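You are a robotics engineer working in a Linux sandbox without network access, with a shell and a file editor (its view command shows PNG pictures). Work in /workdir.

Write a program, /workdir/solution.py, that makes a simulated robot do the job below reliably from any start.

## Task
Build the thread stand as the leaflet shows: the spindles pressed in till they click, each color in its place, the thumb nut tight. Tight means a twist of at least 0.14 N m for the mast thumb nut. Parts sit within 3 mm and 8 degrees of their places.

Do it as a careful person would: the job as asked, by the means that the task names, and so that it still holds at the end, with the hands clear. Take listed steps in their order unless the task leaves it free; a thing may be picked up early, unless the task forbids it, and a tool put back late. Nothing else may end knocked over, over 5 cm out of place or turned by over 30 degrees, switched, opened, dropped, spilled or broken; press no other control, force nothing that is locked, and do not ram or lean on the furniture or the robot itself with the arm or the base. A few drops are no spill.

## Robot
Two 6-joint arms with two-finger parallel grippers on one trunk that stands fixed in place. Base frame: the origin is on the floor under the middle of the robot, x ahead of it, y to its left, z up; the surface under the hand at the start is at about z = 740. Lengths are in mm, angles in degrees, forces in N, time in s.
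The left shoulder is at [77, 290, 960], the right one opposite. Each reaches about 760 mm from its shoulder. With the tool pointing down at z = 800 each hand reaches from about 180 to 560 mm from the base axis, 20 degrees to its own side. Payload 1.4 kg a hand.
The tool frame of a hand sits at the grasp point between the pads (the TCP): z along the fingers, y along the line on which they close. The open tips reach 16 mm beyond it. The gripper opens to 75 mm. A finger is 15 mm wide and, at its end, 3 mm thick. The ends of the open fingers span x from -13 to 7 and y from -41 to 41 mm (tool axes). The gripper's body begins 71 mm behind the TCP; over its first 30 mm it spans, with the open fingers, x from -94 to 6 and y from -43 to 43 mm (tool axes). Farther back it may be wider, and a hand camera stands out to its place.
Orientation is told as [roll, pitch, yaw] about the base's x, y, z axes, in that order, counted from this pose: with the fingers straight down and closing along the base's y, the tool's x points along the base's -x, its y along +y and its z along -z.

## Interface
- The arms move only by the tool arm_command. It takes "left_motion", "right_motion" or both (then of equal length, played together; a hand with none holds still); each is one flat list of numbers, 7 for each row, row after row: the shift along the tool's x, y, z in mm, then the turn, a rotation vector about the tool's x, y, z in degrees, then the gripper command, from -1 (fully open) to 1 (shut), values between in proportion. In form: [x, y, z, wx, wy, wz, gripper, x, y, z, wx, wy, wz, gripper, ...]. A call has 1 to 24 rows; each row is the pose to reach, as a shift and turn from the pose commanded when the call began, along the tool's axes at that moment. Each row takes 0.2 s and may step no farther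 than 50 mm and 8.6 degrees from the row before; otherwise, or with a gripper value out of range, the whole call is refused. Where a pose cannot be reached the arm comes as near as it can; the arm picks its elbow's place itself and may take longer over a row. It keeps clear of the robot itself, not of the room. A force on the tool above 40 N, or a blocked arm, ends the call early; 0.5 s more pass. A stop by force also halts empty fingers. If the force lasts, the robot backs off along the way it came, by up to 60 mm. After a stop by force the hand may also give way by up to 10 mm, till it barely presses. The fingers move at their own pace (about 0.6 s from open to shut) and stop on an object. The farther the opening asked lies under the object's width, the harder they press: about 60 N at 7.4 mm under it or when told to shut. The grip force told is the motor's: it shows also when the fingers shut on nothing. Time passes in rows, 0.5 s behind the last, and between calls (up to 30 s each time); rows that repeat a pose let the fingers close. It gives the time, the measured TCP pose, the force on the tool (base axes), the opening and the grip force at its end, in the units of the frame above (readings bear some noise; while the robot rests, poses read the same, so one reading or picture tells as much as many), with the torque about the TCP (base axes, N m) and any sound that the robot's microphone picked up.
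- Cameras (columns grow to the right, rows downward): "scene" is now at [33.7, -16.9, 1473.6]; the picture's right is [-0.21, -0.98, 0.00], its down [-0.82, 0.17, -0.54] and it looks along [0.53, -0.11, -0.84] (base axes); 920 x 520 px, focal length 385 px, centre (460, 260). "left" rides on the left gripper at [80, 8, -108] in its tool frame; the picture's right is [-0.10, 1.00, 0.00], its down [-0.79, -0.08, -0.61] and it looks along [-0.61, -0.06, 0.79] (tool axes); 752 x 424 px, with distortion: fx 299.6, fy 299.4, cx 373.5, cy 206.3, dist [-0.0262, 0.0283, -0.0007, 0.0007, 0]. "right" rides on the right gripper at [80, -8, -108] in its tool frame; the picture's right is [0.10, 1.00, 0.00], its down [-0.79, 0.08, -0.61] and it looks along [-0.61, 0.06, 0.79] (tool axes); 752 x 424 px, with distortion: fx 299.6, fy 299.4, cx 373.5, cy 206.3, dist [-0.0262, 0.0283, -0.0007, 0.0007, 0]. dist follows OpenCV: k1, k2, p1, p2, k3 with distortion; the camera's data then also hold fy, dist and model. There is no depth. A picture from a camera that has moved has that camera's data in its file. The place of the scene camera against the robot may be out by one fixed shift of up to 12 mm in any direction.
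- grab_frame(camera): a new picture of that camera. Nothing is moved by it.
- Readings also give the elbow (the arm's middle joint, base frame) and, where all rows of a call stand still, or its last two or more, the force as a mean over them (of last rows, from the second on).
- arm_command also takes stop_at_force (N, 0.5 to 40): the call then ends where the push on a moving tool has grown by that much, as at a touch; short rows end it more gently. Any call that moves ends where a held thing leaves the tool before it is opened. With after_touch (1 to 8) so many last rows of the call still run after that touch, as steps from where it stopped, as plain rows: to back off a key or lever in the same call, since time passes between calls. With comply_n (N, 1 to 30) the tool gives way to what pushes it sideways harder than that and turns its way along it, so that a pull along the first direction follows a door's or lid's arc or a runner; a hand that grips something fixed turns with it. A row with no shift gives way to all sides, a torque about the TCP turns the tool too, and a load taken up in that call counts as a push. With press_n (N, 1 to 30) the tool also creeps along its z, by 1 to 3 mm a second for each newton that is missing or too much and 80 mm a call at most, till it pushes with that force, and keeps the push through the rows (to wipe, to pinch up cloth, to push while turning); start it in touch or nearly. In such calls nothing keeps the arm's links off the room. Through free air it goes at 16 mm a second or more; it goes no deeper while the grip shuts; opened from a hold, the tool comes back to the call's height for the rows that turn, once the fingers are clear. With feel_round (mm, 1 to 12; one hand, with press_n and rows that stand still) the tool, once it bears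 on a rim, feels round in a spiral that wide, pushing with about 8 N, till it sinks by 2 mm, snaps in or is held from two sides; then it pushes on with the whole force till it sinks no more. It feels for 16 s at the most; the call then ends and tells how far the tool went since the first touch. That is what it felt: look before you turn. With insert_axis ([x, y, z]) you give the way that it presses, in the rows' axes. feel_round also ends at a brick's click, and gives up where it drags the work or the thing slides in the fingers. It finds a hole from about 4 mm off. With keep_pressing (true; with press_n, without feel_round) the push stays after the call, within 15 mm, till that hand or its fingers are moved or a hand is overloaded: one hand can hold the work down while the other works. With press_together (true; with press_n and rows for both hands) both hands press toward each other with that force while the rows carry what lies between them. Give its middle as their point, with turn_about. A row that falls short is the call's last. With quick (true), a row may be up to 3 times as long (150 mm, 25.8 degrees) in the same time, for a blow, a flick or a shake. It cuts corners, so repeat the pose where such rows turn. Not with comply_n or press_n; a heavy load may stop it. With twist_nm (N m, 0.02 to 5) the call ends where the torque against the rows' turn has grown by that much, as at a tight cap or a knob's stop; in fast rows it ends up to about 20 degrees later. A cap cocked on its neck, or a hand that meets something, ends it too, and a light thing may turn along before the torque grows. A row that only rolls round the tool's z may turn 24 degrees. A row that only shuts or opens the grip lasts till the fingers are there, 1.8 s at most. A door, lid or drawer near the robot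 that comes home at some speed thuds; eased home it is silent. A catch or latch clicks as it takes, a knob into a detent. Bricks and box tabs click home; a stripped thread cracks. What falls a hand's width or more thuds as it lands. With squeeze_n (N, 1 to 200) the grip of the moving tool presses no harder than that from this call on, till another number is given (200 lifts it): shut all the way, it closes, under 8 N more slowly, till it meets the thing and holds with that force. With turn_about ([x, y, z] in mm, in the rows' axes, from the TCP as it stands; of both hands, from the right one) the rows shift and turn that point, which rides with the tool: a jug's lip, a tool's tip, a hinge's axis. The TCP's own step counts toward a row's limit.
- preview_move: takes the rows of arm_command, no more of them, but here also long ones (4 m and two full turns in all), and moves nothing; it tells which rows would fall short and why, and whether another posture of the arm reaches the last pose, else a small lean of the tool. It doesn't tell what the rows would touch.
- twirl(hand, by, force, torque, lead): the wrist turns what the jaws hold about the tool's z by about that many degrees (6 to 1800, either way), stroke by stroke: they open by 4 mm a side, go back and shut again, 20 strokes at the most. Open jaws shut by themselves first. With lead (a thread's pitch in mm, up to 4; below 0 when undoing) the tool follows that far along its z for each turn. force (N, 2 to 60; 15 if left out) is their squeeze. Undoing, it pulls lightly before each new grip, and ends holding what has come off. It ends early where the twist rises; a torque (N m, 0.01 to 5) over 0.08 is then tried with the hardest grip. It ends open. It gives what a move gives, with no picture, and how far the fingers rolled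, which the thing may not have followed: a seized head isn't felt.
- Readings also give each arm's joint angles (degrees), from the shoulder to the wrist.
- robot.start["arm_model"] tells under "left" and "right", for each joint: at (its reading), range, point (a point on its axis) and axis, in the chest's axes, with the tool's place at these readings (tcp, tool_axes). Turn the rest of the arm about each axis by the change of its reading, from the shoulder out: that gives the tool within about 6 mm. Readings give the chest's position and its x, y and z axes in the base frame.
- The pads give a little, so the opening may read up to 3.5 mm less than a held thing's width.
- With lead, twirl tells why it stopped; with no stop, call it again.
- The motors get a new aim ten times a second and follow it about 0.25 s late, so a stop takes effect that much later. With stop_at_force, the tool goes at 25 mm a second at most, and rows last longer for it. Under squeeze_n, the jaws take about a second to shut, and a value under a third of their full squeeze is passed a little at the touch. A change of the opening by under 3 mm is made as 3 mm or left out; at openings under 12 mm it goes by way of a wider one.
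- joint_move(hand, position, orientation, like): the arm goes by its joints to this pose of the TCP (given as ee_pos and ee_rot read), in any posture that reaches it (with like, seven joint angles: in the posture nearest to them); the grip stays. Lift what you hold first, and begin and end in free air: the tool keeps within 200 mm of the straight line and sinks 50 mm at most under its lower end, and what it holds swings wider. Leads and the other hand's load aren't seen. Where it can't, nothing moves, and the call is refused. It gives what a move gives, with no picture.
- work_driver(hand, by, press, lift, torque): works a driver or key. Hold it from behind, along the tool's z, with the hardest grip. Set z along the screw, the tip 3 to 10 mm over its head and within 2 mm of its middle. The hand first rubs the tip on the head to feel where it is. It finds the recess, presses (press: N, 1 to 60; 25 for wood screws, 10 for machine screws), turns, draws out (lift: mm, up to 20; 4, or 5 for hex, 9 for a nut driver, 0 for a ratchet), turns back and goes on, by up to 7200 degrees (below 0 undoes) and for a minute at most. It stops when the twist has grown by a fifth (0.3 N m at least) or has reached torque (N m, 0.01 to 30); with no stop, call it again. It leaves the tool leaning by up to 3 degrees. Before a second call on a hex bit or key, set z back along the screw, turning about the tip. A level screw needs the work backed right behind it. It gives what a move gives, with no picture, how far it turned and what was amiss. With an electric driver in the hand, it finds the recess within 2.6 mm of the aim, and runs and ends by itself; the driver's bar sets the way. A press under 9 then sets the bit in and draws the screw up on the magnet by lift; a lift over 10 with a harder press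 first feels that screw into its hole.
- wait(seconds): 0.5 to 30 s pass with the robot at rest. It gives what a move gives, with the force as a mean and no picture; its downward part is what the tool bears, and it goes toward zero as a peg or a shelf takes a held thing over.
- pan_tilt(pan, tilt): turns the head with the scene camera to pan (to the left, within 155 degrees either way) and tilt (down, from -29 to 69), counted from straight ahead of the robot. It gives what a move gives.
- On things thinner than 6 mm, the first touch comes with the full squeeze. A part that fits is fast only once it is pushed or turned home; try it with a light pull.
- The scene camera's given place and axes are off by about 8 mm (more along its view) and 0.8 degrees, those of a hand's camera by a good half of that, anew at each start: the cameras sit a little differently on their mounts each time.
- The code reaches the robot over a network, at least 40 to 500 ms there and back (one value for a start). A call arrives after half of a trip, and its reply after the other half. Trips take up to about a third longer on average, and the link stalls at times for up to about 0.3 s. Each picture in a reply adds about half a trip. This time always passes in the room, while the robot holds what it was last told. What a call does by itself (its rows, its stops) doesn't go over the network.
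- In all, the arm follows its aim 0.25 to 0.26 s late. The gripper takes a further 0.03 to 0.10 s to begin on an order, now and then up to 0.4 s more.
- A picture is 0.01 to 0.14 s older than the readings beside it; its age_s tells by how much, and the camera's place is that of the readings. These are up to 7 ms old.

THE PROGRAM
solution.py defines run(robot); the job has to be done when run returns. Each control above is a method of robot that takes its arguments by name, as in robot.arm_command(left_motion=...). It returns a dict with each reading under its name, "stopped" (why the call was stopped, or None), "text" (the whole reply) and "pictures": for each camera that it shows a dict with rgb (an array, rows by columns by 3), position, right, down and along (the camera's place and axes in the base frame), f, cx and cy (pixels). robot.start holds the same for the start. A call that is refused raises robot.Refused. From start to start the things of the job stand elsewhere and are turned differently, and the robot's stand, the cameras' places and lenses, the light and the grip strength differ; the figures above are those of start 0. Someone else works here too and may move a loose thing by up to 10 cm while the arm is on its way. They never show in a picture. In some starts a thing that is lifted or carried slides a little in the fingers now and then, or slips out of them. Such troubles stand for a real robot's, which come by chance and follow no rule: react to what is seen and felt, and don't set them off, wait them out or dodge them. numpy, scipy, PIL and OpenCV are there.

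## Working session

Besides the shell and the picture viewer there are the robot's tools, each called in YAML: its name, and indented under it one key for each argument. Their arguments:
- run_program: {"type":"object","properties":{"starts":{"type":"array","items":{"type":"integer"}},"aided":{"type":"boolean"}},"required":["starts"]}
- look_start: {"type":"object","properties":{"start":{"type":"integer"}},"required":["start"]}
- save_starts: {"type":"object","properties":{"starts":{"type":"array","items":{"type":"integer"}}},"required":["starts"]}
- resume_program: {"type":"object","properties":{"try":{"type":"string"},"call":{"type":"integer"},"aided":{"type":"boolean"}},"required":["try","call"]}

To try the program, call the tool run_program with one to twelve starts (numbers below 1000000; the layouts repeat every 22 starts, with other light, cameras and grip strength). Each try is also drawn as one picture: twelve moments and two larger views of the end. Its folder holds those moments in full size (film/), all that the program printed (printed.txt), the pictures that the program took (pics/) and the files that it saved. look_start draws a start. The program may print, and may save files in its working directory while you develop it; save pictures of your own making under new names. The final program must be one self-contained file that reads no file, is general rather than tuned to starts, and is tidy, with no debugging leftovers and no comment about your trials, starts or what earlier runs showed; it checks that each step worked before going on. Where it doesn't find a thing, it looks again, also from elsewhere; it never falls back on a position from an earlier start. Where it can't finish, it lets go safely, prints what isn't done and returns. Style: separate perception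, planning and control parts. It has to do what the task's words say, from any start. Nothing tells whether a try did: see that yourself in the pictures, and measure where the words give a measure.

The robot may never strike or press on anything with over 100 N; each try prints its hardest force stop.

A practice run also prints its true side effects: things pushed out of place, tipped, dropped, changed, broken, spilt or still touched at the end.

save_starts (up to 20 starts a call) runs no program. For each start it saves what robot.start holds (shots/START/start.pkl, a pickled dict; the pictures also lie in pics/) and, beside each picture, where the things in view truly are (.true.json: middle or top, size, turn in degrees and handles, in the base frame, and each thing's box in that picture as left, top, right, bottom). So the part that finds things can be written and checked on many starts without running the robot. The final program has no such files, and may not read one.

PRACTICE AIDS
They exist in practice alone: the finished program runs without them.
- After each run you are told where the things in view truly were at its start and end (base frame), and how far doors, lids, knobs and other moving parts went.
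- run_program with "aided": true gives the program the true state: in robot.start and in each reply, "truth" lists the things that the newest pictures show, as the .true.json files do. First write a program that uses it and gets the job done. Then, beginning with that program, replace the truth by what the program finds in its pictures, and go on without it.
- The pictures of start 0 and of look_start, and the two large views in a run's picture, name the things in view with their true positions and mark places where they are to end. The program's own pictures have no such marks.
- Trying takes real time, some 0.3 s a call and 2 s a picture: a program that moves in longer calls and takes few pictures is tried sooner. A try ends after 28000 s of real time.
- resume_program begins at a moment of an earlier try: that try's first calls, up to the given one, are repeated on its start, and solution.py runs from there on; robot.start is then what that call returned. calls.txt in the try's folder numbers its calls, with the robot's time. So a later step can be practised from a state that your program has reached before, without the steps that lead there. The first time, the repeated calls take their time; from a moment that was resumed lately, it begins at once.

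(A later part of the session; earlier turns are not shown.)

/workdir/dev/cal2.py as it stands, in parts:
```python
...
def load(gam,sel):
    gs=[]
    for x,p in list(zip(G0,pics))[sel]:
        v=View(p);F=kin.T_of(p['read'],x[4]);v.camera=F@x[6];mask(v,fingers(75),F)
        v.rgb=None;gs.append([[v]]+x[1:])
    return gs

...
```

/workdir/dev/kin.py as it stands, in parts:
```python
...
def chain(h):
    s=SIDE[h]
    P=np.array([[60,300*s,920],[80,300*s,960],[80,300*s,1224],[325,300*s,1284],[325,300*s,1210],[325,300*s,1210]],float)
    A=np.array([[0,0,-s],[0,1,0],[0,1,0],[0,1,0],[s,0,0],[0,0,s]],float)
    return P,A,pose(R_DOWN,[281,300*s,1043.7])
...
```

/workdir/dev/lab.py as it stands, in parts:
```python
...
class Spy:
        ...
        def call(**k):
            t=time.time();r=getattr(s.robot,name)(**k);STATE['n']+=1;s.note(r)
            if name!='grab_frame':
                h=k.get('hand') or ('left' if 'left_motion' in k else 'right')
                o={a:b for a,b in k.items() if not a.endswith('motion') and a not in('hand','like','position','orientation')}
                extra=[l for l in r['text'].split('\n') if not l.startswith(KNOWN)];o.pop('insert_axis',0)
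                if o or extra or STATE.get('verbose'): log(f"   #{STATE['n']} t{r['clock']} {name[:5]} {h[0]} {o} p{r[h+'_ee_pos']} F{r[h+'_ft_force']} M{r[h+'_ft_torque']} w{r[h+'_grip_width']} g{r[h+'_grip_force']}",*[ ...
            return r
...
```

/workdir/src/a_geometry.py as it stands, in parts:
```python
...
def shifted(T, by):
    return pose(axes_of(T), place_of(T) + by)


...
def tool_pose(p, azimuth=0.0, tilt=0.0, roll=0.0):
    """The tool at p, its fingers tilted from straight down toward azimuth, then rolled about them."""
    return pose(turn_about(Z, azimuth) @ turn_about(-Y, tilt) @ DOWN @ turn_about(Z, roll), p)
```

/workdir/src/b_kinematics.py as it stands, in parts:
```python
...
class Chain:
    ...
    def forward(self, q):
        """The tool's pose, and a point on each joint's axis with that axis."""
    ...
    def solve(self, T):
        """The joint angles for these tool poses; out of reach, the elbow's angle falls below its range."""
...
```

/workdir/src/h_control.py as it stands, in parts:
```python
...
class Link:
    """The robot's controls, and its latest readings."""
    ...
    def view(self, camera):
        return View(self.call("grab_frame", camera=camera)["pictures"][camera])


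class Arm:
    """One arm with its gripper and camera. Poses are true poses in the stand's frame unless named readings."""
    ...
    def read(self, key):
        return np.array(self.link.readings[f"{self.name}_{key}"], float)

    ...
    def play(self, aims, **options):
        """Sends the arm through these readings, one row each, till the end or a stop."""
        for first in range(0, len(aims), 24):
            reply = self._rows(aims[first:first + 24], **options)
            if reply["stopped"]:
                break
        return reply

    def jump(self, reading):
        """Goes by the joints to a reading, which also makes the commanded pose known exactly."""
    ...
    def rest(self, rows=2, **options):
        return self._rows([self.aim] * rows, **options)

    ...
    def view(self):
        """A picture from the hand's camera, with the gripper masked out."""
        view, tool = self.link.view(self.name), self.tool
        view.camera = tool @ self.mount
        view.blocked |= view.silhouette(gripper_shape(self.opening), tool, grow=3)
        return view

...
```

```bash
cd /workdir && cat src/g_planning.py src/h_control.py
```

```text
import numpy as np
from scipy.sparse.csgraph import dijkstra
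from a_geometry import *
from c_things import *
from f_world import *

# ======================================================================== planning

BACK_OFF = 55.0
LIFT = 30.0
REGRIP_COST = 4.0


def backed(tools, distance):
    """The tools drawn back and upward from what lies between their fingers."""
    closing = tools[..., :3, 1]
    upward = unit(Z - closing[..., 2:] * closing)
    return shifted(tools, distance * unit(upward - axis_of(tools)))


def opening_for(kind, grip):
    return float(min(2 * round(grip.width / 2 + kind.play), FULL_OPENING))


def posture_costs(arm, tools, least_slack):
    q = arm.postures_for(tools)
    slack = arm.chain.slack(q)
    cost = (np.maximum(14 - slack, 0) / 7) ** 2 + ((q[:, 4] - 90) / 45) ** 2 + (q[:, 5] / 120) ** 2
    return np.where(slack >= least_slack, cost, np.inf)


def crowding_costs(shape, poses, world, without):
    """What it costs for the shape to be at each of the poses; it may come close to the supports."""
    cost = np.zeros(len(poses))
    for other, where, doubt in [(*support, None) for support in world.supports()] + world.obstacles(*without):
        free = np.isfinite(cost)
        gaps = shape.gaps(poses[free], other, where)
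        if doubt is None:
            cost[free] += np.where(gaps > 0.2, 0, np.inf)
        else:
            cost[free] += np.where(gaps > 1 + doubt / 4, (np.maximum(10 + doubt - gaps, 0) / 7) ** 2, np.inf)
    return cost


def holding_costs(arm, world, part, T, tools, openings, rise, least_slack):
    """What it costs for the arm to be at each tool pose by the part at T, to raise it, and to back off from it."""
    stations = [tools, backed(tools, BACK_OFF), shifted(tools, rise * Z), backed(tools, 22), shifted(tools, rise / 2 * Z)]
    cost = np.zeros(len(tools))
    for station in stations[:3]:
        free = np.isfinite(cost)
        if free.any():
            cost[free] = np.maximum(cost[free], posture_costs(arm, station[free], least_slack))
    for opening in np.unique(openings):
        hand = hand_shape(arm.side, opening)
        chosen = np.flatnonzero(np.isfinite(cost) & (openings == opening))
        crowding = np.zeros(len(chosen))
        for i, station in enumerate(stations):
            free = np.isfinite(crowding)
            poses = station[chosen[free]]
            here = crowding_costs(hand, poses, world, [part])
            if i in (0, 1, 3):
                here[hand.gaps(poses, part.shape, T, 5.0) < 0.2] = np.inf
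            crowding[free] = np.maximum(crowding[free], here)
        cost[chosen] += crowding
    return cost


class Access:
    """For each of a part's grips, what it costs an arm to hold the part at T in that way, and the best tool pose."""

    def __init__(self, arm, world, part, T, rise=LIFT, least_slack=1.5, wanted=None):
        kind = part.kind
        tools = T @ kind.turns @ np.array([grip.tool for grip in kind.grips])[:, None]
        openings = np.broadcast_to([[opening_for(kind, grip)] for grip in kind.grips], tools.shape[:2])
        tried = axis_of(tools)[..., 2] < 0.3
        if wanted is not None:
            tried &= wanted[:, None]
        costs = np.full(tried.shape, np.inf)
        costs[tried] = holding_costs(arm, world, part, T, tools[tried], openings[tried], rise, least_slack)
        self.arm, self.T, self.costs = arm, T, costs.min(1)
        self.tools = tools[np.arange(len(tools)), costs.argmin(1)]


class Transfer:
    """Picking a part up and putting it down, with one arm and one grip."""

    def __init__(self, part, pick, place, final, shunned=()):
        costs = pick.costs + place.costs + [grip.cost + 3 * shunned.count(grip) for grip in part.kind.grips]
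        best = costs.argmin()
        self.arm, self.grip, self.cost, self.final = pick.arm, part.kind.grips[best], costs[best], final
        self.tool, self.goal = pick.tools[best], place.T


def free_spots(world, part, arm):
    """Places on a level support, handy for the arm, that have room for the part and the hand."""
    points = apply(arm.calibration.robot_base, np.c_[(*grid(range(300, 521, 20), range(-400, 401, 20)), np.zeros(492))])
    points[:, 2] = [support_level(point) for point in points]
    room = np.abs(Shape().block(BOARD_X, BOARD_Y, (-999, 999)).distance(points)) + 25
    for shape, T, doubt in [(BEARERS, np.eye(4), 0), *world.obstacles(part)]:
        room = np.minimum(room, shape.distance(apply(inverse(T), points + 12 * Z)) - doubt)
    room = np.minimum(room, norm(points - (-31, 210, 0)) - 60)
    reach = norm((points - arm.shoulder)[:, :2])
    costs = (np.maximum(part.shape.radius + 70 - room, 0) / 15) ** 2 + ((reach - 400) / 50) ** 2
    costs += norm(points - part.middle) / 200
    spots = []
    for point in points[np.argsort(costs)]:
        if len(spots) < 3 and all(norm(point - spot) > 110 for spot in spots):
            spots.append(point)
    return spots


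def plan_transfer(arms, world, part, goal, rise, shunned):
    """The first transfer on the cheapest way to bring the part to its goal, by way of free spots if need be."""
    kind = part.kind
    exact = np.array([grip.exact for grip in kind.grips])
    picks = [Access(arm, world, part, part.T) for arm in arms]
    places = [Access(arm, world, part, goal, rise, 4.0, exact) for arm in arms]
    best = min((Transfer(part, pick, place, True, shunned) for pick, place in zip(picks, places)), key=lambda t: t.cost)
    total = best.cost
    for tilt in kind.rests:
        if total < 3 * REGRIP_COST:
            break
        azimuths = [0] if tilt == 0 and kind.round else range(0, 360, 45)
        for pick in (pick for pick in picks if np.isfinite(pick.costs).any()):
            for spot in free_spots(world, part, pick.arm)[:3 if len(azimuths) == 1 else 2]:
                for azimuth in azimuths:
                    rest = kind.resting(spot, tilt, azimuth)
                    there = [Access(arm, world, part, rest, wanted=np.isfinite(pick.costs) if arm is pick.arm else None)
                             for arm in [pick.arm]]
                    first = Transfer(part, pick, there[0], False, shunned)
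                    if first.cost + REGRIP_COST >= total:
                        continue
                    onward = min(Transfer(part, Access(place.arm, world, part, rest, wanted=np.isfinite(place.costs)),
                                          place, True).cost for place in places)
                    cost = first.cost + REGRIP_COST + min(onward, 60 + angle_between(axis_of(rest), Z) / 3)
                    if cost < total:
                        best, total = first, cost
    return best if np.isfinite(total) else None


def plan_placing(arm, world, part, in_hand, opening, goal, rise):
    """The best of the goal's like poses for the part as it now lies in the hand, or None."""
    goals = goal @ part.kind.turns
    costs = holding_costs(arm, world, part, goal, goals @ inverse(in_hand), np.full(len(goals), opening), rise, 1.5)
    return goals[costs.argmin()] if np.isfinite(costs.min()) else None


def plan_route(arm, world, goal, opening, room=18.0):
    """Postures that lead the arm, and what it holds, to the goal posture clear of everything; or None."""
    start = arm.posture
    bodies = [(hand_shape(arm.side, opening), np.eye(4))] + ([(arm.held.shape, arm.in_hand)] if arm.held else [])
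    obstacles = [(*support, 0.0) for support in world.supports()] + world.obstacles(arm.held)

    def gaps(postures):
        tools = arm.tools_at(postures)
        return np.array([shape.gaps(tools @ offset, other, where, room + doubt) - doubt
                         for shape, offset in bodies for other, where, doubt in obstacles])

    end_gaps, end_tools = gaps(np.array([start, goal])), arm.tools_at(np.array([start, goal]))

    def is_clear(postures):
        apart = np.maximum(norm(place_of(arm.tools_at(postures))[:, None] - place_of(end_tools)) - 15, 0)
        needed = np.minimum((end_gaps[:, None] - 1.5 + 0.2 * apart).min(-1), room - 0.1)
        return (gaps(postures) >= needed).all(0)

    def is_open(a, b):
        return is_clear(np.linspace(a, b, int(np.abs(b - a).max() / 2) + 3)).all()

    if is_open(start, goal):
        return [start, goal]
    ends = [shifted(T, up * Z + back * unit((arm.shoulder - place_of(T)) * (1, 1, 0)))
            for T in end_tools for up, back in ((40, 0), (90, 30), (150, 80), (30, 70), (90, 140), (220, 140))]
    random = np.random.default_rng(0)
    scattered = np.linspace(start, goal, 40) + random.normal(size=(40, 6)) * (12, 18, 18, 20, 15, 25) - (0, 15, 0, 0, 0, 0)
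    nodes = np.r_[arm.postures_for(np.array(ends)), scattered]
    nodes = nodes[arm.chain.slack(nodes) > 1]
    nodes = np.r_[[start, goal], nodes[is_clear(nodes)]]
    lengths = norm((nodes[:, None] - nodes) * (1, 1, 0.8, 0.5, 0.5, 0.3)) + 8
    checked = set()
    for _ in range(120):
        distances, before = dijkstra(lengths, directed=False, indices=1, return_predecessors=True)
        if not np.isfinite(distances[0]):
            break
        route = [0]
        while route[-1] != 1:
            route.append(before[route[-1]])
        blocked = next((leg for leg in zip(route, route[1:]) if leg not in checked and not is_open(*nodes[list(leg)])), None)
        if blocked is None:
            return list(nodes[route])
        checked.update(zip(route, route[1:route.index(blocked[1])]))
        lengths[blocked] = lengths[blocked[::-1]] = 0
    return None
import numpy as np
from scipy.spatial.transform import Rotation
from a_geometry import *
from b_kinematics import *
from c_things import *
from d_fitting import *
from e_calibration import *

# ======================================================================== control

FULL_OPENING = 75.0


class Link:
    """The robot's controls, and its latest readings."""

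    def __init__(self, robot):
        self.robot, self.readings, self.arms = robot, robot.start, []

    def call(self, name, **arguments):
        reply = getattr(self.robot, name)(**arguments)
        if "left_ee_pos" in reply:
            self.readings = reply
            for arm in self.arms:
                arm.calibration.follow(arm.posture)
        return reply

    def view(self, camera):
        return View(self.call("grab_frame", camera=camera)["pictures"][camera])


class Arm:
    """One arm with its gripper and camera. Poses are true poses in the stand's frame unless named readings."""

    def __init__(self, link, name):
        self.link, self.name = link, name
        self.side = 1 if name == "left" else -1
        self.chain = Chain(self.side)
        self.mount = camera_mount(self.side)
        self.aim, self.grip = self.reading, -1.0
        self.set_robot_base(np.eye(4))
        link.arms.append(self)

    def set_robot_base(self, robot_base):
        self.calibration = Calibration(self.chain, robot_base, self.posture)

    def read(self, key):
        return np.array(self.link.readings[f"{self.name}_{key}"], float)

    @property
    def reading(self):
        return pose(Rotation.from_euler("xyz", self.read("ee_rot"), degrees=True).as_matrix() @ DOWN, self.read("ee_pos"))

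    @property
    def posture(self):
        return self.chain.solve(self.reading)

    @property
    def tool(self):
        return self.calibration.true_pose(self.reading)

    @property
    def opening(self):
        return float(self.read("grip_width"))

    def _rows(self, aims, **options):
        steps = inverse(self.aim) @ np.asarray(aims)
        rows = np.c_[place_of(steps), turn_of(axes_of(steps)), np.full(len(steps), self.grip)]
        reply = self.link.call("arm_command", **{self.name + "_motion": rows.ravel().tolist()}, **options)
        gave_way = reply["stopped"] or "press_n" in options or "comply_n" in options
        self.aim = self.reading if gave_way else aims[-1]
        return reply

    def play(self, aims, **options):
        """Sends the arm through these readings, one row each, till the end or a stop."""
        for first in range(0, len(aims), 24):
            reply = self._rows(aims[first:first + 24], **options)
            if reply["stopped"]:
                break
        return reply

    def jump(self, reading):
        """Goes by the joints to a reading, which also makes the commanded pose known exactly."""
        q = self.chain.solve(reading)
        angles = Rotation.from_matrix(axes_of(reading) @ DOWN).as_euler("xyz", degrees=True)
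        reply = self.link.call("joint_move", hand=self.name, position=place_of(reading).tolist(),
                               orientation=angles.tolist(), like=[q[0], q[1], 0.0, *q[2:]])
        self.aim = self.reading if reply["stopped"] else reading
        return reply

    def go_straight(self, T, step=10.0, **options):
        """Moves the commanded pose on a straight line to T."""
        line = between(self.calibration.true_pose(self.aim), T, step, 0.4 * step if step < 15 else 6)
        return self.play(self.calibration.reading_for(line), **options)

    def shift(self, by, step=10.0, **options):
        return self.go_straight(shifted(self.calibration.true_pose(self.aim), by), step, **options)

    def rest(self, rows=2, **options):
        return self._rows([self.aim] * rows, **options)

    def settle(self, T, tolerance=0.7, tries=5):
        """Corrects the commanded pose till the readings put the tool at T across the vertical."""
        for _ in range(tries):
            miss = difference(self.calibration.reading_for(T), self.reading)
            if norm(miss[:2]) < tolerance and abs(miss[2]) < 3 * tolerance:
                break
            self._rows([nudged(self.aim, miss.clip(-6, 6) * (0.8, 0.8, 0.5, 0.5, 0.5, 0.5))] * 2)

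    def open_to(self, opening):
        self.grip = float(np.clip(1 - 2 * opening / FULL_OPENING, -1, 1))
        return self.rest(1)

    def close(self, force):
        self.grip = 1.0
        return self.rest(2, squeeze_n=force)

    def view(self):
        """A picture from the hand's camera, with the gripper masked out."""
        view, tool = self.link.view(self.name), self.tool
        view.camera = tool @ self.mount
        view.blocked |= view.silhouette(gripper_shape(self.opening), tool, grow=3)
        return view

    def anchored_view(self, others=()):
        """A picture whose camera has been placed by the stand, where that shows; it also improves the calibration."""
        spread = self.calibration.spread()
        view = self.view()
        twist, evidence, fit = fit_stand(view, self.tool, spread, others)
        view.anchored = fit.count > 60 and fit.support > 0.3
        if view.anchored:
            self.calibration.learn(twist, evidence)
            view.camera = self.tool @ self.mount
        view.fit, view.twist = fit, twist
        return view
```

```bash
cd /workdir && cat dev/lab.py dev/dbg.py dev/mont.py solution.py tab.py
```

```text
"development harness: logging of calls and pictures"
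import sys,time,pickle,cv2,numpy as np
sys.path[:0]=['/workdir/src','/workdir/dev']
from h_control import *
from dbg import draw,around
from mont import mont
np.set_printoptions(precision=2,suppress=True,linewidth=200)
F=open('log.txt','w',buffering=1)
def log(*a): print(*a,file=F)
STATE={'truth':{},'n':0}
KNOWN=('left','right','chest','head','clock','text','truth','pictures','arm_model','stopped','taken')
class Spy:
    def __init__(s,robot): s.robot=robot;s.start=robot.start;s.Refused=robot.Refused;s.note(robot.start)
    def note(s,r): STATE['last_truth']=r.get('truth') or STATE.get('last_truth')
    def __getattr__(s,name):
        def call(**k):
            t=time.time();r=getattr(s.robot,name)(**k);STATE['n']+=1;s.note(r)
            if name!='grab_frame':
                h=k.get('hand') or ('left' if 'left_motion' in k else 'right')
                o={a:b for a,b in k.items() if not a.endswith('motion') and a not in('hand','like','position','orientation')}
                extra=[l for l in r['text'].split('\n') if not l.startswith(KNOWN)];o.pop('insert_axis',0)
                if o or extra or STATE.get('verbose'): log(f"   #{STATE['n']} t{r['clock']} {name[:5]} {h[0]} {o} p{r[h+'_ee_pos']} F{r[h+'_ft_force']} M{r[h+'_ft_torque']} w{r[h+'_grip_width']} g{r[h+'_grip_force']}",*[e[:260] for e in extra])
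            return r
        return call
def truth(name,base):
    return ' '.join(f"{t['name'][-6:]}{np.array(t['centre'])-base}y{t.get('yaw')}t{t.get('tilt')}" for t in STATE['last_truth'] if name in t['name'] and 'centre' in t)
def view_pose(arm,target,height,tilt=0,ang=20,daz=0):
    target=np.array(target,float);az=azimuth(arm,target)+daz
    c=target+height*Z-heading(az)*height*np.tan(np.radians(37.6+tilt-ang));T=tool_pose([0,0,0],az,tilt)
    return shifted(T,c-axes_of(T)@place_of(arm.mount))
def azimuth(arm,p): return float(bearing(np.array(p)-apply(arm.calibration.robot_base,arm.chain.points[0])))
def fly(arm,T):
    r=arm.calibration.reading_for(T);q=arm.chain.solve(r);assert arm.chain.slack(q)>0,(q,T);return arm.jump(r)
SHOTS=[]
def keep(v,tag,**k):
    SHOTS.append(dict(rgb=v.rgb.astype(np.uint8),camera=v.camera,focal=v.focal,centre=v.centre,dist=v.distortion,blocked=np.packbits(v.blocked),tag=tag,cam='hand',truth=STATE['last_truth'],**k))
def save(): pickle.dump(SHOTS,open('shots.pkl','wb'))
def look(arm,tag,others=()):
    t=time.time();v=arm.anchored_view(others);keep(v,tag,tool=arm.tool,opening=arm.opening)
    log('look',len(SHOTS)-1,tag,arm.name,'sup %.2f n %d'%(v.fit.support,v.fit.count),v.twist,'%.1fs'%(time.time()-t));return v
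def boot(robot,base,hands=('left','right')):
    link=Link(Spy(robot));A={h:Arm(link,h) for h in('left','right')}
    for a in A.values(): a.jump(tool_pose([200,480*a.side,1000],40*a.side))
    for h in hands:
        a=A[h];a.set_robot_base(at(*-np.array(base,float)))
        fly(a,view_pose(a,[0,0,10],250,15,15))
        a.mount=find_camera_mount(link.view(h),a.side,a.opening);log('mount',difference(a.mount,camera_mount(a.side)))
        look(a,'cal');fly(a,view_pose(a,[0,60*a.side,10],190,30,25));look(a,'cal');fly(a,view_pose(a,[0,130*a.side,10],200,5,10));look(a,'cal')
        a.jump(tool_pose([200,480*a.side,1000],40*a.side))
    return link,A['left'],A['right']
import sys,pickle,cv2,numpy as np
sys.path[:0]=['/workdir/src','/workdir/dev']
from a_geometry import *
from c_shapes import *
from d_fitting import *
from mont import mont,lab
np.set_printoptions(precision=2,suppress=True,linewidth=170)
def draw(view,items,scale=1.,box=None,flip=True,text='',others=()):
    im=view.rgb.clip(0,255).astype(np.uint8)
    if box is None: box=(0,0,im.shape[1],im.shape[0])
    x0,y0,x1,y1=[int(v) for v in box]
    im=cv2.copyMakeBorder(im,400,400,400,400,cv2.BORDER_CONSTANT)[y0+400:y1+400,x0+400:x1+400]
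    im=cv2.resize(im,None,fx=scale,fy=scale,interpolation=cv2.INTER_CUBIC)
    cols=[(255,0,0),(0,255,255),(255,0,255),(0,255,0),(255,255,0)]
    for k,(shape,T) in enumerate(items):
        p,px,n=visible_edges(view,shape,T,others)
        for u,v in (px-(x0,y0)+.5)*scale-.5: cv2.circle(im,(int(round(u*4)),int(round(v*4))),3,cols[k%5],-1,cv2.LINE_AA,2)
    if flip: im=im[::-1,::-1]
    return lab(im,text)
def around(view,p,r):
    u,v=view.project(np.array(p,float));return (int(u-r),int(v-r),int(u-r)+2*r,int(v-r)+2*r)
def refine(make,g,groups,prior,gsig=3.,blurs=(2,1,.7,.6,.6),others=lambda T:(),gap=3.):
    """make(g,view)->Shape; groups: list of [views,T,expected]; joint fit of the shape numbers g (dict) and the poses"""
    names=list(g);g0=np.array([g[n] for n in names],float);x=g0.copy();K=len(x)
    for blur in blurs:
        H=np.eye(K)/gsig**2;b=-(x-g0)/gsig**2;back=[];rs=[]
        for grp in groups:
            views,T,exp=grp[:3];Js=[];Os=[];Cs=[]
            for v in views:
                sh=make(dict(zip(names,x)),v);eye=apply(inverse(T),v.eye);sp=gap/v.scale(T[:3,3])
                P0,_=sh.edges(eye,sp);p,px,n=visible_edges(v,sh,T,others(T),gap)
                if len(p)<3: continue
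                idx=np.array([np.argmin(((P0-q)**2).sum(1)) for q in p]);J=np.zeros((len(p),K))
                for k in range(K):
                    y=x.copy();y[k]+=1e-4;P1,_=make(dict(zip(names,y)),v).edges(eye,sp)
                    if len(P1)==len(P0): J[:,k]=((v.project(apply(T,P1[idx]))-px)*n).sum(1)/1e-4
                o,c=edge_candidates(v,px,n,int(2.5*blur+1.5));Js.append(np.c_[J,pixel_rates(v,T,p,n)]);Os.append(o);Cs.append(c)
            if not Js: back.append(None);continue
            J,o,c=map(np.concatenate,(Js,Os,Cs));l=c*np.exp(-.5*(o/blur)**2);sh_=l/(l.sum(1,keepdims=True)+.15);w=sh_.sum(1)/blur**2;m=(sh_*o).sum(1)/(sh_.sum(1)+1e-9)
            rs.append((np.sum(w*m*m)/w.sum())**.5)
            A=(J.T*w)@J;r=(J.T*w)@m;A[K:,K:]+=prior;r[K:]-=prior@difference(T,exp);Ai=np.linalg.inv(A[K:,K:])
            H+=A[:K,:K]-A[:K,K:]@Ai@A[K:,:K];b+=r[:K]-A[:K,K:]@Ai@r[K:];back.append((Ai,A[K:,:K],r[K:]))
        dx=np.linalg.solve(H,b);x+=dx
        for grp,bk in zip(groups,back):
            if bk: grp[1]=nudged(grp[1],bk[0]@(bk[2]-bk[1]@dx))
    sd=np.sqrt(np.diag(np.linalg.inv(H)))
    print('rms',np.round(np.mean(rs),2),' '.join(f'{n}={a:.2f}({s:.2f})' for n,a,s in zip(names,x,sd)))
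    return dict(zip(names,x))
def mount(s):
    a=unit([-.6093,-.0600*s,.7906]);r=unit([-.0977*s,.9952,0]);d=unit(np.cross(a,r));r=np.cross(d,a)
    return pose(np.c_[r,d,a],[81.2,7.3*s,-107.9])
def load_view(s):
    C=s['camera'];v=View(dict(rgb=s['rgb'],f=s['focal'][0],fy=s['focal'][1],cx=s['centre'][0]+.5,cy=s['centre'][1]+.5,dist=s['dist'],right=C[:3,0],down=C[:3,1],along=C[:3,2],position=C[:3,3]))
    v.blocked=np.unpackbits(s['blocked'])[:v.blocked.size].reshape(v.blocked.shape);return v
import pickle,sys,cv2,numpy as np
def mont(ims,cols,path):
    h=max(i.shape[0] for i in ims);w=max(i.shape[1] for i in ims);rows=(len(ims)+cols-1)//cols
    W=np.zeros((rows*h,cols*w,3),np.uint8)
    for k,i in enumerate(ims): W[(k//cols)*h:(k//cols)*h+i.shape[0],(k%cols)*w:(k%cols)*w+i.shape[1]]=i
    cv2.imwrite(path,W[...,::-1])
def lab(im,t):
    im=np.ascontiguousarray(im);cv2.putText(im,str(t),(4,16),0,.55,(0,0,0),3);cv2.putText(im,str(t),(4,16),0,.55,(255,255,0),1);return im
if __name__=='__main__':
    S=pickle.load(open(sys.argv[1]+'/shots.pkl','rb'));idx=eval(sys.argv[2]);cols=int(sys.argv[3]);sc=float(sys.argv[4]) if len(sys.argv)>4 else 1
    box=eval(sys.argv[5]) if len(sys.argv)>5 else None
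    ims=[]
    for i in idx:
        im=S[i]['rgb']
        if box: im=im[box[1]:box[3],box[0]:box[2]]
        if S[i]['cam']!='scene': im=im[::-1,::-1]
        ims.append(lab(cv2.resize(im,None,fx=sc,fy=sc,interpolation=cv2.INTER_CUBIC),f"{i} {S[i]['tag']}"))
    mont(ims,cols,'/workdir/v/m.png')
import sys;sys.path.insert(0,'/workdir/dev')
from lab import *
def run(robot):
  try:
    base=np.array([454.5,-70,751]);link,L,R=boot(robot,base)
    def aim_cam(a,c,target,roll=0):
        z=unit(np.array(target,float)-c);x=unit(np.cross(Z,z));C=pose(np.c_[x,np.cross(z,x),z]@turn_about(X,-18),c);return C@inverse(a.mount)
    for TR in (tool_pose([30,-20,130],0,35),tool_pose([0,-20,130],50,30),tool_pose([-20,-20,130],20,15,-90)):
        fly(R,TR);look(R,'r');tg=apply(R.tool,[0,0,-100])
        for c in ([-120,260,260],[-170,220,300]):
            T=aim_cam(L,np.array(c,float),tg)
            if L.chain.slack(L.chain.solve(L.calibration.reading_for(T)))<0: log('no');continue
            fly(L,T);look(L,'other');SHOTS[-1]['other']=R.tool;SHOTS[-1]['joints']=apply(R.calibration.robot_base,R.chain.forward(R.posture)[1])
        L.jump(tool_pose([200,480,1000],40))
  finally: save()
import json,sys,glob,pickle
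for i in map(int,sys.argv[1:]):
    T={}
    for c in ('scene','left','right'):
        for t in json.load(open(f'shots/{i}/pics/000_{c}.true.json'))['things']:
            T[(t['name'],tuple(t.get('centre',t.get('top',[0]))))]=t
    d=pickle.load(open(f'shots/{i}/start.pkl','rb'))
    print('--',i,[int(x) for x in d['left_ee_pos']],[int(x) for x in d['right_ee_pos']],d['head pan, tilt'])
    s=''
    for k in sorted(T):
        t=T[k]
        if 'yaw' not in t: s+=str({a:b for a,b in t.items() if a!='box'}) if i==1 else t['name']+str([int(x) for x in k[1]])+'; '; continue
        if t['name'] in('spindle',) : continue
        s+=f"{t['name'].replace('thread ','').replace('stand ','').replace('cone holder','H').replace(' cone','').replace('mast thumb ','').replace('square ','').replace('wound ','').replace('guide ','').replace('parts ','')}{','.join(str(int(x)) for x in t['centre'])}"+(f"y{int(t['yaw'])}" if 'b' in t['name'][-5:] or t['tilt'] else '')+(f"T{t['tilt']}" if t['tilt'] else '')+'; '
    print(s)
```

View /workdir/start0/pics/000_scene.png

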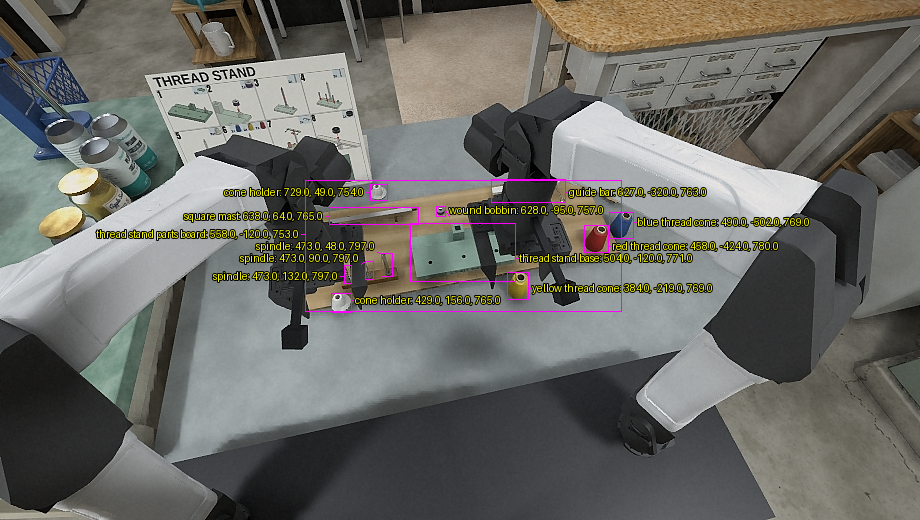

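```bash
cd /workdir && python3 -c "
import json
for t in json.load(open('shots/0/pics/000_scene.true.json'))['things']: print(t)
" ; python3 tab.py $(seq 0 21); ls runs/012_start20 runs/012_start20/film; cat runs/012_start20/calls.txt | head -5
```

```text
{'name': 'cone holder', 'centre': [429.0, 156.0, 765.0], 'size': [42.0, 42.0, 29.0], 'yaw': 86.0, 'tilt': 0, 'foot_top_z': [751.0, 780.0], 'box': [331, 293, 351, 312]}
{'name': 'red thread cone', 'centre': [458.0, -424.0, 780.0], 'size': [44.0, 44.0, 58.0], 'yaw': -68.0, 'tilt': 0, 'foot_top_z': [751.0, 809.0], 'box': [584, 225, 608, 252]}
{'name': 'cone holder', 'centre': [594.0, 181.0, 765.0], 'size': [42.0, 42.0, 29.0], 'yaw': 82.0, 'tilt': 0, 'foot_top_z': [751.0, 780.0]}
{'name': 'yellow thread cone', 'centre': [384.0, -219.0, 769.0], 'size': [44.0, 44.0, 58.0], 'yaw': 152.0, 'tilt': 0, 'foot_top_z': [740.0, 798.0], 'box': [507, 272, 528, 299]}
{'name': 'cone holder', 'centre': [729.0, 49.0, 754.0], 'size': [42.0, 42.0, 29.0], 'yaw': -88.0, 'tilt': 0, 'foot_top_z': [740.0, 769.0], 'box': [370, 184, 387, 200]}
{'name': 'blue thread cone', 'centre': [490.0, -502.0, 769.0], 'size': [44.0, 44.0, 58.0], 'yaw': -67.0, 'tilt': 0, 'foot_top_z': [740.0, 798.0], 'box': [609, 212, 633, 238]}
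{'name': 'square mast', 'centre': [638.0, 64.0, 765.0], 'size': [12.0, 12.0, 211.0], 'yaw': 44.0, 'tilt': 90, 'foot_top_z': [759.0, 771.0], 'box': [329, 207, 418, 224]}
{'name': 'guide bar', 'centre': [627.0, -320.0, 763.0], 'size': [176.0, 79.0, 8.0], 'yaw': -90.0, 'tilt': 0, 'foot_top_z': [759.0, 767.0], 'box': [491, 179, 565, 202]}
{'name': 'wound bobbin', 'centre': [628.0, -95.0, 757.0], 'size': [21.0, 20.0, 12.0], 'yaw': -90.0, 'tilt': 0, 'foot_top_z': [751.0, 763.0], 'box': [436, 206, 445, 216]}
{'name': 'spindle', 'centre': [473.0, 132.0, 797.0], 'size': [16.0, 16.0, 88.0], 'yaw': -90.0, 'tilt': 0, 'foot_top_z': [753.0, 841.0], 'box': [344, 265, 351, 283]}
{'name': 'spindle', 'centre': [473.0, 90.0, 797.0], 'size': [16.0, 16.0, 88.0], 'yaw': -90.0, 'tilt': 0, 'foot_top_z': [753.0, 841.0], 'box': [365, 261, 373, 279]}
{'name': 'spindle', 'centre': [473.0, 48.0, 797.0], 'size': [16.0, 16.0, 88.0], 'yaw': -90.0, 'tilt': 0, 'foot_top_z': [753.0, 841.0], 'box': [381, 253, 392, 276]}
{'name': 'mast thumb nut', 'centre': [533.0, -355.0, 758.0], 'size': [28.0, 28.0, 15.0], 'yaw': -138.0, 'tilt': 0, 'foot_top_z': [751.0, 766.0]}
{'name': 'thread stand base', 'centre': [504.0, -120.0, 771.0], 'size': [220.0, 113.0, 40.0], 'yaw': -90.0, 'tilt': 0, 'foot_top_z': [751.0, 791.0], 'box': [410, 223, 515, 281]}
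{'name': 'thread stand parts board', 'centre': [558.0, -120.0, 753.0], 'size': [720.0, 260.0, 27.0], 'yaw': -90.0, 'tilt': 0, 'foot_top_z': [740.0, 767.0], 'box': [305, 180, 621, 311]}
-- 0 [307, 124, 971] [288, -164, 992] [-12.0, 57.5]
blue490,-502,769; H429,156,765; H594,181,765; H729,49,754; bar627,-320,763y-90; nut533,-355,758y-138; red458,-424,780; mast638,64,765y44T90; base504,-120,771y-90; board558,-120,753y-90; bobbin628,-95,757y-90; yellow384,-219,769; 
-- 1 [235, 491, 971] [321, -90, 971] [-5.4, 54.4]
blue594,-220,780; H548,371,754; H573,223,765; H695,317,765; bar677,-220,763y-90; jar sealer415,780,970; {'name': 'jar sealer head', 'centre': [370.0, 770.0, 1027.0], 'handles': [[370.0, 755.0, 1065.0]], 'moves': 'slides', 'axis': [0.0, 0.0, -1.0], 'now': 0.2, 'shut_open': [0.0, 36.0]}nut424,102,747y159; red450,-256,769; mast688,164,765y44T90; base554,-20,771y-90; bobbin468,-104,751y-84T41; yellow483,-364,780; 
-- 2 [321, 231, 971] [283, -430, 969] [2.2, 58.1]
blue351,112,769; H472,355,765; H702,136,754; bar577,-170,763y-90; nut397,-180,758y94; red484,-203,780; mast588,215,765y44T90; base455,30,771y-90; board508,30,753y-90; bobbin333,-46,746y22; yellow t-shirt[610, -456, 768]; yellow483,-283,780; 
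-- 3 [318, 96, 972] [298, -144, 992] [-21.0, 57.3]
blue620,-172,780; H430,168,765; H574,167,765; H700,81,761y17T24; bar627,-320,763y-90; nut551,-337,758y-89; red412,-530,759y-19T96; mast638,64,765y46T90; base504,-120,771y-90; board558,-120,753y-90; bobbin371,-134,746y-37; yellow404,-294,774y-128T18; 
-- 4 [277, 436, 969] [365, -203, 971] [-21.9, 62.9]
blue378,-430,759y-80T96; H413,189,761y109T21; H523,39,765; H566,208,765; bar627,-320,763y-90; jar sealer365,680,970; jar sealer pump[435, 700, 996]; nut419,-296,753y167T62; red377,-208,769; mast638,64,765y44T90; base504,-120,771y-90; board558,-120,753y-90; yellow491,-327,780; 
-- 5 [263, 458, 1022] [312, -114, 971] [-21.5, 64.1]
blue343,-237,769; H395,267,765; H478,317,754; H653,155,761y56T21; bar577,-270,763y-90; jar sealer pump[385, 750, 996]; nut413,-227,758y-5; red397,-463,769; mast588,115,765y45T90; base454,-70,771y-90; board508,-70,753y-90; bobbin331,-75,746y-14; yellow353,-311,769; 
-- 6 [251, 474, 969] [271, -451, 970] [-14.0, 46.0]
blue524,-479,759y19T96; H530,333,754; H727,119,754; H730,30,754; bar627,-270,763y-90; jar sealer365,730,970; jar sealer head[320, 721, 1027]; jar sealer pump[435, 750, 996]; nut403,-78,747y16; red446,-230,780; mast638,114,765y44T90; bobbin543,-216,757y169; yellow384,-305,759y-84T96; 
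-- 7 [262, 462, 969] [294, -155, 971] [-6.7, 54.4]
blue381,-207,769; H416,241,761y175T23; H496,313,754; H590,177,765; bar627,-270,763y-90; jar sealer365,730,970; jar sealer head[320, 721, 1027]; nut436,-340,758y118; red581,-415,780; mast638,114,765y44T90; base504,-70,771y-90; bobbin407,3,746y-12; yellow466,-218,780; 
-- 8 [303, 252, 1006] [321, -91, 971] [-3.3, 57.9]
blue447,-315,769; H516,230,765; H524,312,765; H567,416,765; bar577,-120,763y-90; nut394,-164,758y-23; red444,-243,780; mast588,265,765y46T90; base455,80,771y-90; board508,80,753y-90; bobbin603,-5,757y-20; yellow598,-253,780; 
-- 9 [276, 443, 971] [292, -161, 1008] [-1.8, 58.0]
blue372,-271,759y91T96; H455,221,765; H549,43,765; H566,226,765; bar627,-320,763y-90; jar sealer365,680,970; jar sealer head[320, 671, 1027]; jar sealer pump[435, 700, 996]; nut628,-165,758y-90; red393,-367,769; mast638,64,765y45T90; bobbin627,-80,757y-7; yellow377,-481,759y114T96; 
-- 10 [259, 466, 971] [262, -458, 971] [-9.5, 64.4]
blue619,-345,780; canning lid580,680,951; H403,292,754; H492,296,765; H637,333,765; bar627,-220,763y-90; jar sealer365,780,970; nut532,-275,758y98; new plum jam jar580,680,896; red499,-212,780; mast638,165,765y46T90; bobbin381,-22,746y-94; yellow509,-437,759y-2T96; 
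-- 11 [320, 230, 1010] [263, -76, 1015] [2.7, 57.2]
blue474,-234,780; H417,263,762y-17T26; H473,386,765; H566,268,765; bar627,-170,763y-90; nut396,-28,747y95; red570,-309,780; mast638,214,765y44T90; base505,30,771y-90; board558,30,753y-90; bobbin628,55,757y-90; yellow507,-376,769; 
-- 12 [232, 492, 970] [285, -428, 969] [16.3, 54.4]
blue538,-266,780; H391,372,754; H531,463,754; H566,285,765; bar627,-120,763y-90; jar sealer365,880,970; jar sealer head[320, 871, 1027]; nut430,-180,758y-59; red377,120,769; mast638,265,765y46T90; bobbin628,105,757y-90; yellow t-shirt[660, -406, 768]; yellow611,-264,780; 
-- 13 [330, 214, 971] [319, -93, 971] [0.2, 62.6]
blue327,-194,759y91T97; H488,368,754; H610,314,765; H696,94,754; bar577,-220,763y-90; nut340,10,747y62; red340,-406,759y-57T96; mast588,165,765y48T90; base454,-20,771y-90; board508,-20,753y-90; bobbin324,90,746y42; yellow586,-351,780; 
-- 14 [283, 435, 970] [237, -488, 971] [-4.9, 54.9]
blue398,-271,769; H519,179,765; H563,103,765; H698,59,762y148T26; bar627,-320,763y-90; jar sealer365,680,970; jar sealer head[320, 671, 1027]; jar sealer pump[435, 700, 996]; nut414,-404,754y93T90; red531,-505,774y171T17; mast638,64,765y45T90; bobbin375,-192,746y-2; yellow481,-272,780; 
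-- 15 [278, 438, 968] [304, -134, 999] [-14.1, 55.2]
blue381,-317,769; canning lid580,580,951; H434,201,765; H558,277,754; H682,164,765; bar627,-320,763y-90; jar sealer365,680,970; jar sealer pump[435, 700, 996]; nut465,-319,758y-148; red375,-219,769; mast638,64,765y45T90; base504,-120,771y-90; bobbin370,-69,746y-37; 
-- 16 [303, 138, 1020] [262, -463, 970] [-10.9, 58.5]
blue459,-182,780; H391,130,754; H403,292,754; H744,-73,754; bar627,-220,763y-90; nut430,-287,758y-88; red377,-223,769; mast638,164,765y43T90; base504,-20,771y-90; board558,-20,753y-90; bobbin537,-242,757y57; yellow t-shirt[660, -506, 768]; yellow516,-427,759y24T96; 
-- 17 [348, 259, 971] [320, -90, 971] [7.1, 49.9]
blue466,-191,780; H417,233,762y55T25; H533,242,765; H710,224,754; bar627,-120,763y-90; nut401,-34,747y-148; red378,123,769; mast638,265,765y44T90; base504,80,771y-90; board558,80,753y-90; bobbin628,105,757y-90; yellow547,-259,780; 
-- 18 [273, 444, 970] [248, -479, 971] [-4.1, 57.1]
blue393,-225,769; H544,239,765; H589,126,765; H735,-178,754; bar627,-320,763y-90; jar sealer365,680,970; jar sealer head[320, 671, 1027]; jar sealer pump[435, 700, 996]; nut407,-103,747y-24; red491,-285,780; mast638,64,765y44T90; bobbin628,-95,757y-90; yellow514,-471,780; 
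-- 19 [282, 431, 970] [315, -236, 971] [-9.4, 57.2]
blue394,-231,769; H510,255,761y-133T21; H612,251,762y136T25; H727,114,754; bar627,-320,763y-90; jar sealer365,680,970; jar sealer pump[435, 700, 996]; nut514,-343,758y133; red485,-267,780; mast638,64,765y43T90; base504,-120,771y-90; bobbin628,-95,757y-90; yellow452,-449,780; 
-- 20 [295, 155, 1006] [296, -155, 971] [-0.3, 53.0]
blue402,-287,780; H420,267,765; H586,283,765; H683,125,754; bar577,-270,763y-90; nut578,-115,758y-90; red382,-398,780; mast588,115,765y43T90; base454,-70,771y-90; board508,-70,753y-90; bobbin369,-57,751y-161T44; yellow349,-203,769; 
-- 21 [331, 212, 971] [264, -64, 971] [-7.5, 57.2]
blue464,-476,769; H561,269,765; H705,193,760y0T19; H748,-134,754; bar627,-270,763y-90; nut383,19,747y-62; red371,-291,759y69T96; mast638,115,765y46T90; base504,-70,771y-90; board558,-70,753y-90; bobbin362,-196,746y-42; yellow380,-228,759y74T96; 
runs/012_start20:
calls.txt
film
film.png
log.txt
pics
printed.txt
shots.pkl
solution.py

runs/012_start20/film:
00_0s.png
01_5s.png
02_5s.png
03_12s.png
04_18s.png
05_18s.png
06_23s.png
07_23s.png
08_29s.png
09_35s.png
10_35s.png
11_39s.png
1 1.7 s joint_move
2 3.4 s joint_move
3 5.2 s joint_move
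4 5.3 s grab_frame
5 5.5 s grab_frame
```

```bash
cd /workdir && ls runs/005_start20/pics runs/006_start20/pics | head -30; python3 - <<'E'
import pickle
for r in ('005_start20','006_start20','006_start7','007_start3'):
    try:
        S=pickle.load(open(f'runs/{r}/shots.pkl','rb'));print(r,[(i,s['tag'],s['cam']) for i,s in enumerate(S)][:14],len(S))
    except Exception as e: print(r,e)
E
ls v
```

```text
runs/005_start20/pics:
000_left.json
000_left.png
000_right.json
000_right.png
000_scene.json
000_scene.png
004_scene.json
004_scene.png
007_right.json
007_right.png
012_right.json
012_right.png
017_right.json
017_right.png
021_right.json
021_right.png
026_right.json
026_right.png
031_right.json
031_right.png
035_right.json
035_right.png
040_right.json
040_right.png
045_right.json
045_right.png
049_right.json
049_right.png
054_right.json
005_start20 [(0, '', 'scene'), (1, 'base', 'right'), (2, 'base30', 'right'), (3, 'socket', 'right'), (4, 'pin', 'right'), (5, 'pin35', 'right'), (6, 'bar', 'right'), (7, 'bar35', 'right'), (8, 'nut', 'right'), (9, 'cone', 'right'), (10, 'cone45', 'right'), (11, 'bobbin', 'right'), (12, 'holder', 'left'), (13, 'holder35', 'left')] 20
006_start20 [(0, '', 'scene'), (1, 'jaw75', 'right'), (2, 'jaw50', 'right'), (3, 'jaw25', 'right'), (4, 'jaw0', 'right'), (5, 'cal', 'right'), (6, 'cal', 'right'), (7, 'cal', 'right'), (8, 'cal', 'right'), (9, 'cal', 'right'), (10, 'cal', 'right'), (11, 'cal', 'right'), (12, 'cal', 'right'), (13, 'cal', 'right')] 80
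006_start7 [Errno 2] No such file or directory: 'runs/006_start7/shots.pkl'
007_start3 [Errno 2] No such file or directory: 'runs/007_start3/shots.pkl'
a.png
leaf.png
m.png
sc0.png
sc1.png
sc2.png
sc3.png
sc4.png
```

View /workdir/v/leaf.png

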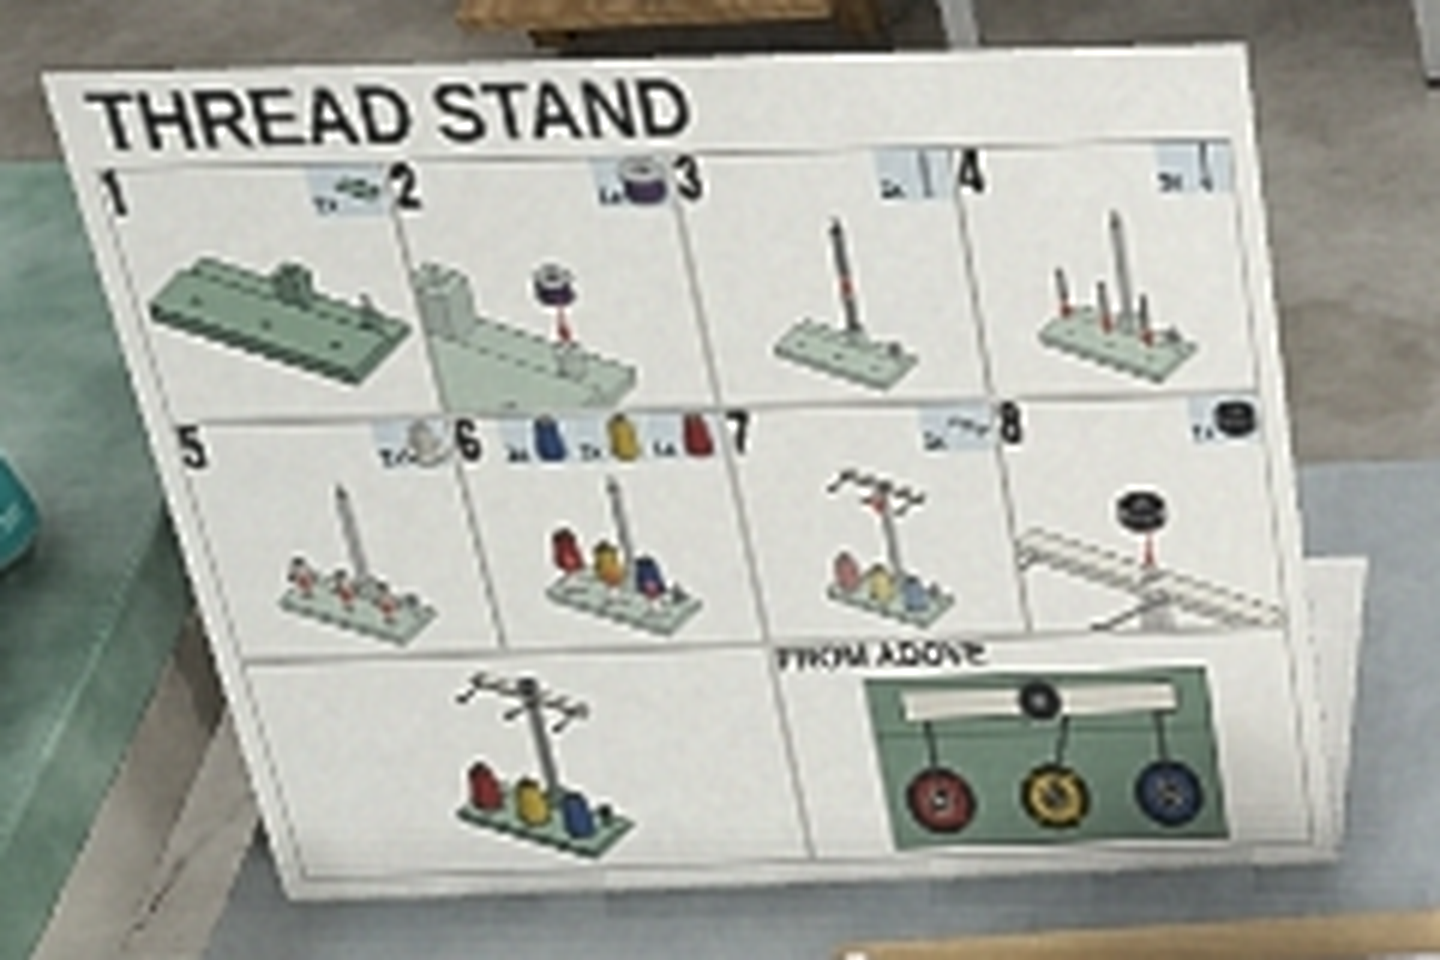

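View /workdir/runs/005_start20/pics/004_scene.png

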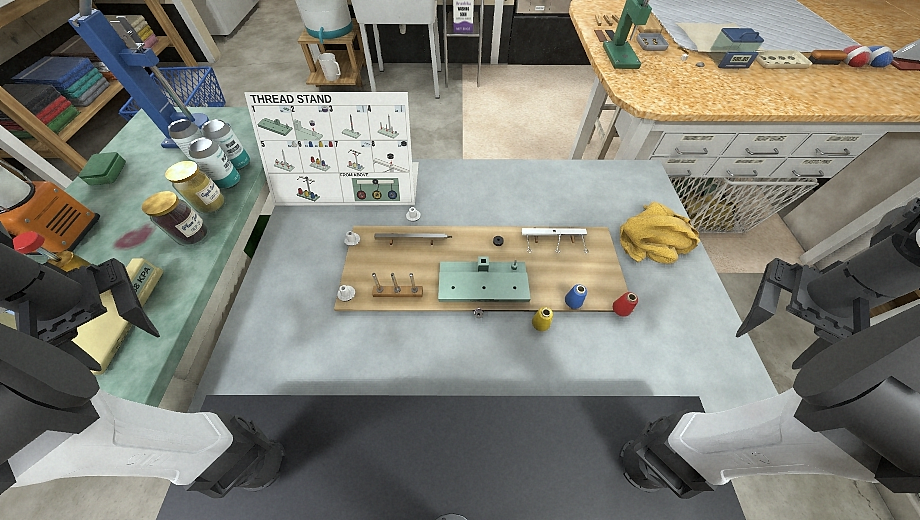

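```bash
cd /workdir && cat > solution.py <<'E'
import sys;sys.path.insert(0,'/workdir/dev')
from lab import *
def run(robot):
    link=Link(Spy(robot));rng=np.random.default_rng(0);D=[]
    for name in('left','right'):
        a=Arm(link,name);s=a.side
        for T in (tool_pose([480,60*s,900],-30*s,35),tool_pose([590,30*s,980],-30*s,55),tool_pose([400,330*s,870],0,10)):
            a.jump(T);q0=a.chain.solve(T)
            def rec(k): D.append((name,k,a.chain.solve(a.aim),a.posture,a.read('ft_force'),a.read('ft_torque')))
            rec('jump');a.rest(3);rec('rest')
            for i in range(14):
                q=q0+rng.normal(size=6)*(1,1,1,1.5,1.5,1.5)*(1 if i%2 else .4)
                n=(1,3)[i%3==0]
                a.play(a.chain.forward(np.linspace(a.chain.solve(a.aim),q,n+1)[1:])[0]);rec('move%d'%n)
                if i%4==0: a.rest(1);rec('rest')
            a.jump(shifted(T,40*Z))
            for i in range(8): a.play([shifted(a.aim,-3*Z)]);rec('down')
        a.jump(tool_pose([220,430*s,1010],25*s))
    link.call('pan_tilt',pan=0,tilt=55);link.view('scene')
    pickle.dump(D,open('fr.pkl','wb'))
E
```

```text
(no output)
```

run_program:
  starts: [1]

```text
start 1: the program ran to its end; ended at 206 s after 178 calls; force stops 0; side effects: none; picture: runs/013_start1/film.png
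truly, at the start (base frame, mm): cone holder middle [548.0, 371.0, 754.0], turned -76.0 degrees; red thread cone middle [450.0, -256.0, 769.0], turned -145.0 degrees; cone holder middle [573.0, 223.0, 765.0], turned 135.0 degrees; yellow thread cone middle [483.0, -364.0, 780.0], turned -15.0 degrees; cone holder middle [695.0, 317.0, 765.0], turned 121.0 degrees; blue thread cone middle [594.0, -220.0, 780.0], turned 43.0 degrees; square mast middle [688.0, 164.0, 765.0], turned 44.0 degrees; guide bar middle [677.0, -220.0, 763.0], turned -90.0 degrees; wound bobbin middle [468.0, -104.0, 751.0], turned -84.0 degrees; spindle middle [523.0, 232.0, 797.0], turned -90.0 degrees; spindle middle [523.0, 190.0, 797.0], turned -90.0 degrees; spindle middle [523.0, 148.0, 797.0], turned -90.0 degrees; mast thumb nut middle [424.0, 102.0, 747.0], turned 159.0 degrees; jar sealer head middle [370.0, 770.0, 1027.0], slid to 0.2 (shut 0.0, open 36.0); thread stand base middle [554.0, -20.0, 771.0], turned -90.0 degrees; jar sealer middle [415.0, 780.0, 970.0], turned 0.0 degrees
truly, at the end (base frame, mm): cone holder middle [548.0, 371.0, 754.0], turned -76.0 degrees; red thread cone middle [450.0, -256.0, 769.0], turned -145.0 degrees; cone holder middle [573.0, 223.0, 765.0], turned 135.0 degrees; yellow thread cone middle [483.0, -364.0, 780.0], turned -15.0 degrees; cone holder middle [695.0, 317.0, 765.0], turned 121.0 degrees; blue thread cone middle [594.0, -220.0, 780.0], turned 43.0 degrees; square mast middle [688.0, 164.0, 765.0], turned 44.0 degrees; guide bar middle [677.0, -220.0, 763.0], turned -90.0 degrees; wound bobbin middle [468.0, -104.0, 751.0], turned -84.0 degrees; spindle middle [523.0, 232.0, 797.0], turned -90.0 degrees; spindle middle [523.0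, 190.0, 797.0], turned -90.0 degrees; spindle middle [523.0, 148.0, 797.0], turned -90.0 degrees; mast thumb nut middle [424.0, 102.0, 747.0], turned 159.0 degrees; jar sealer head middle [370.0, 770.0, 1027.0], slid to 0.2 (shut 0.0, open 36.0); jar sealer middle [415.0, 780.0, 970.0], turned 0.0 degrees
truly, parts that move: jar sealer head slides from 0 (shut) to 36 (open) mm: 0.2 at the start, 0.2 to 0.2 on the way, 0.2 at the end
```

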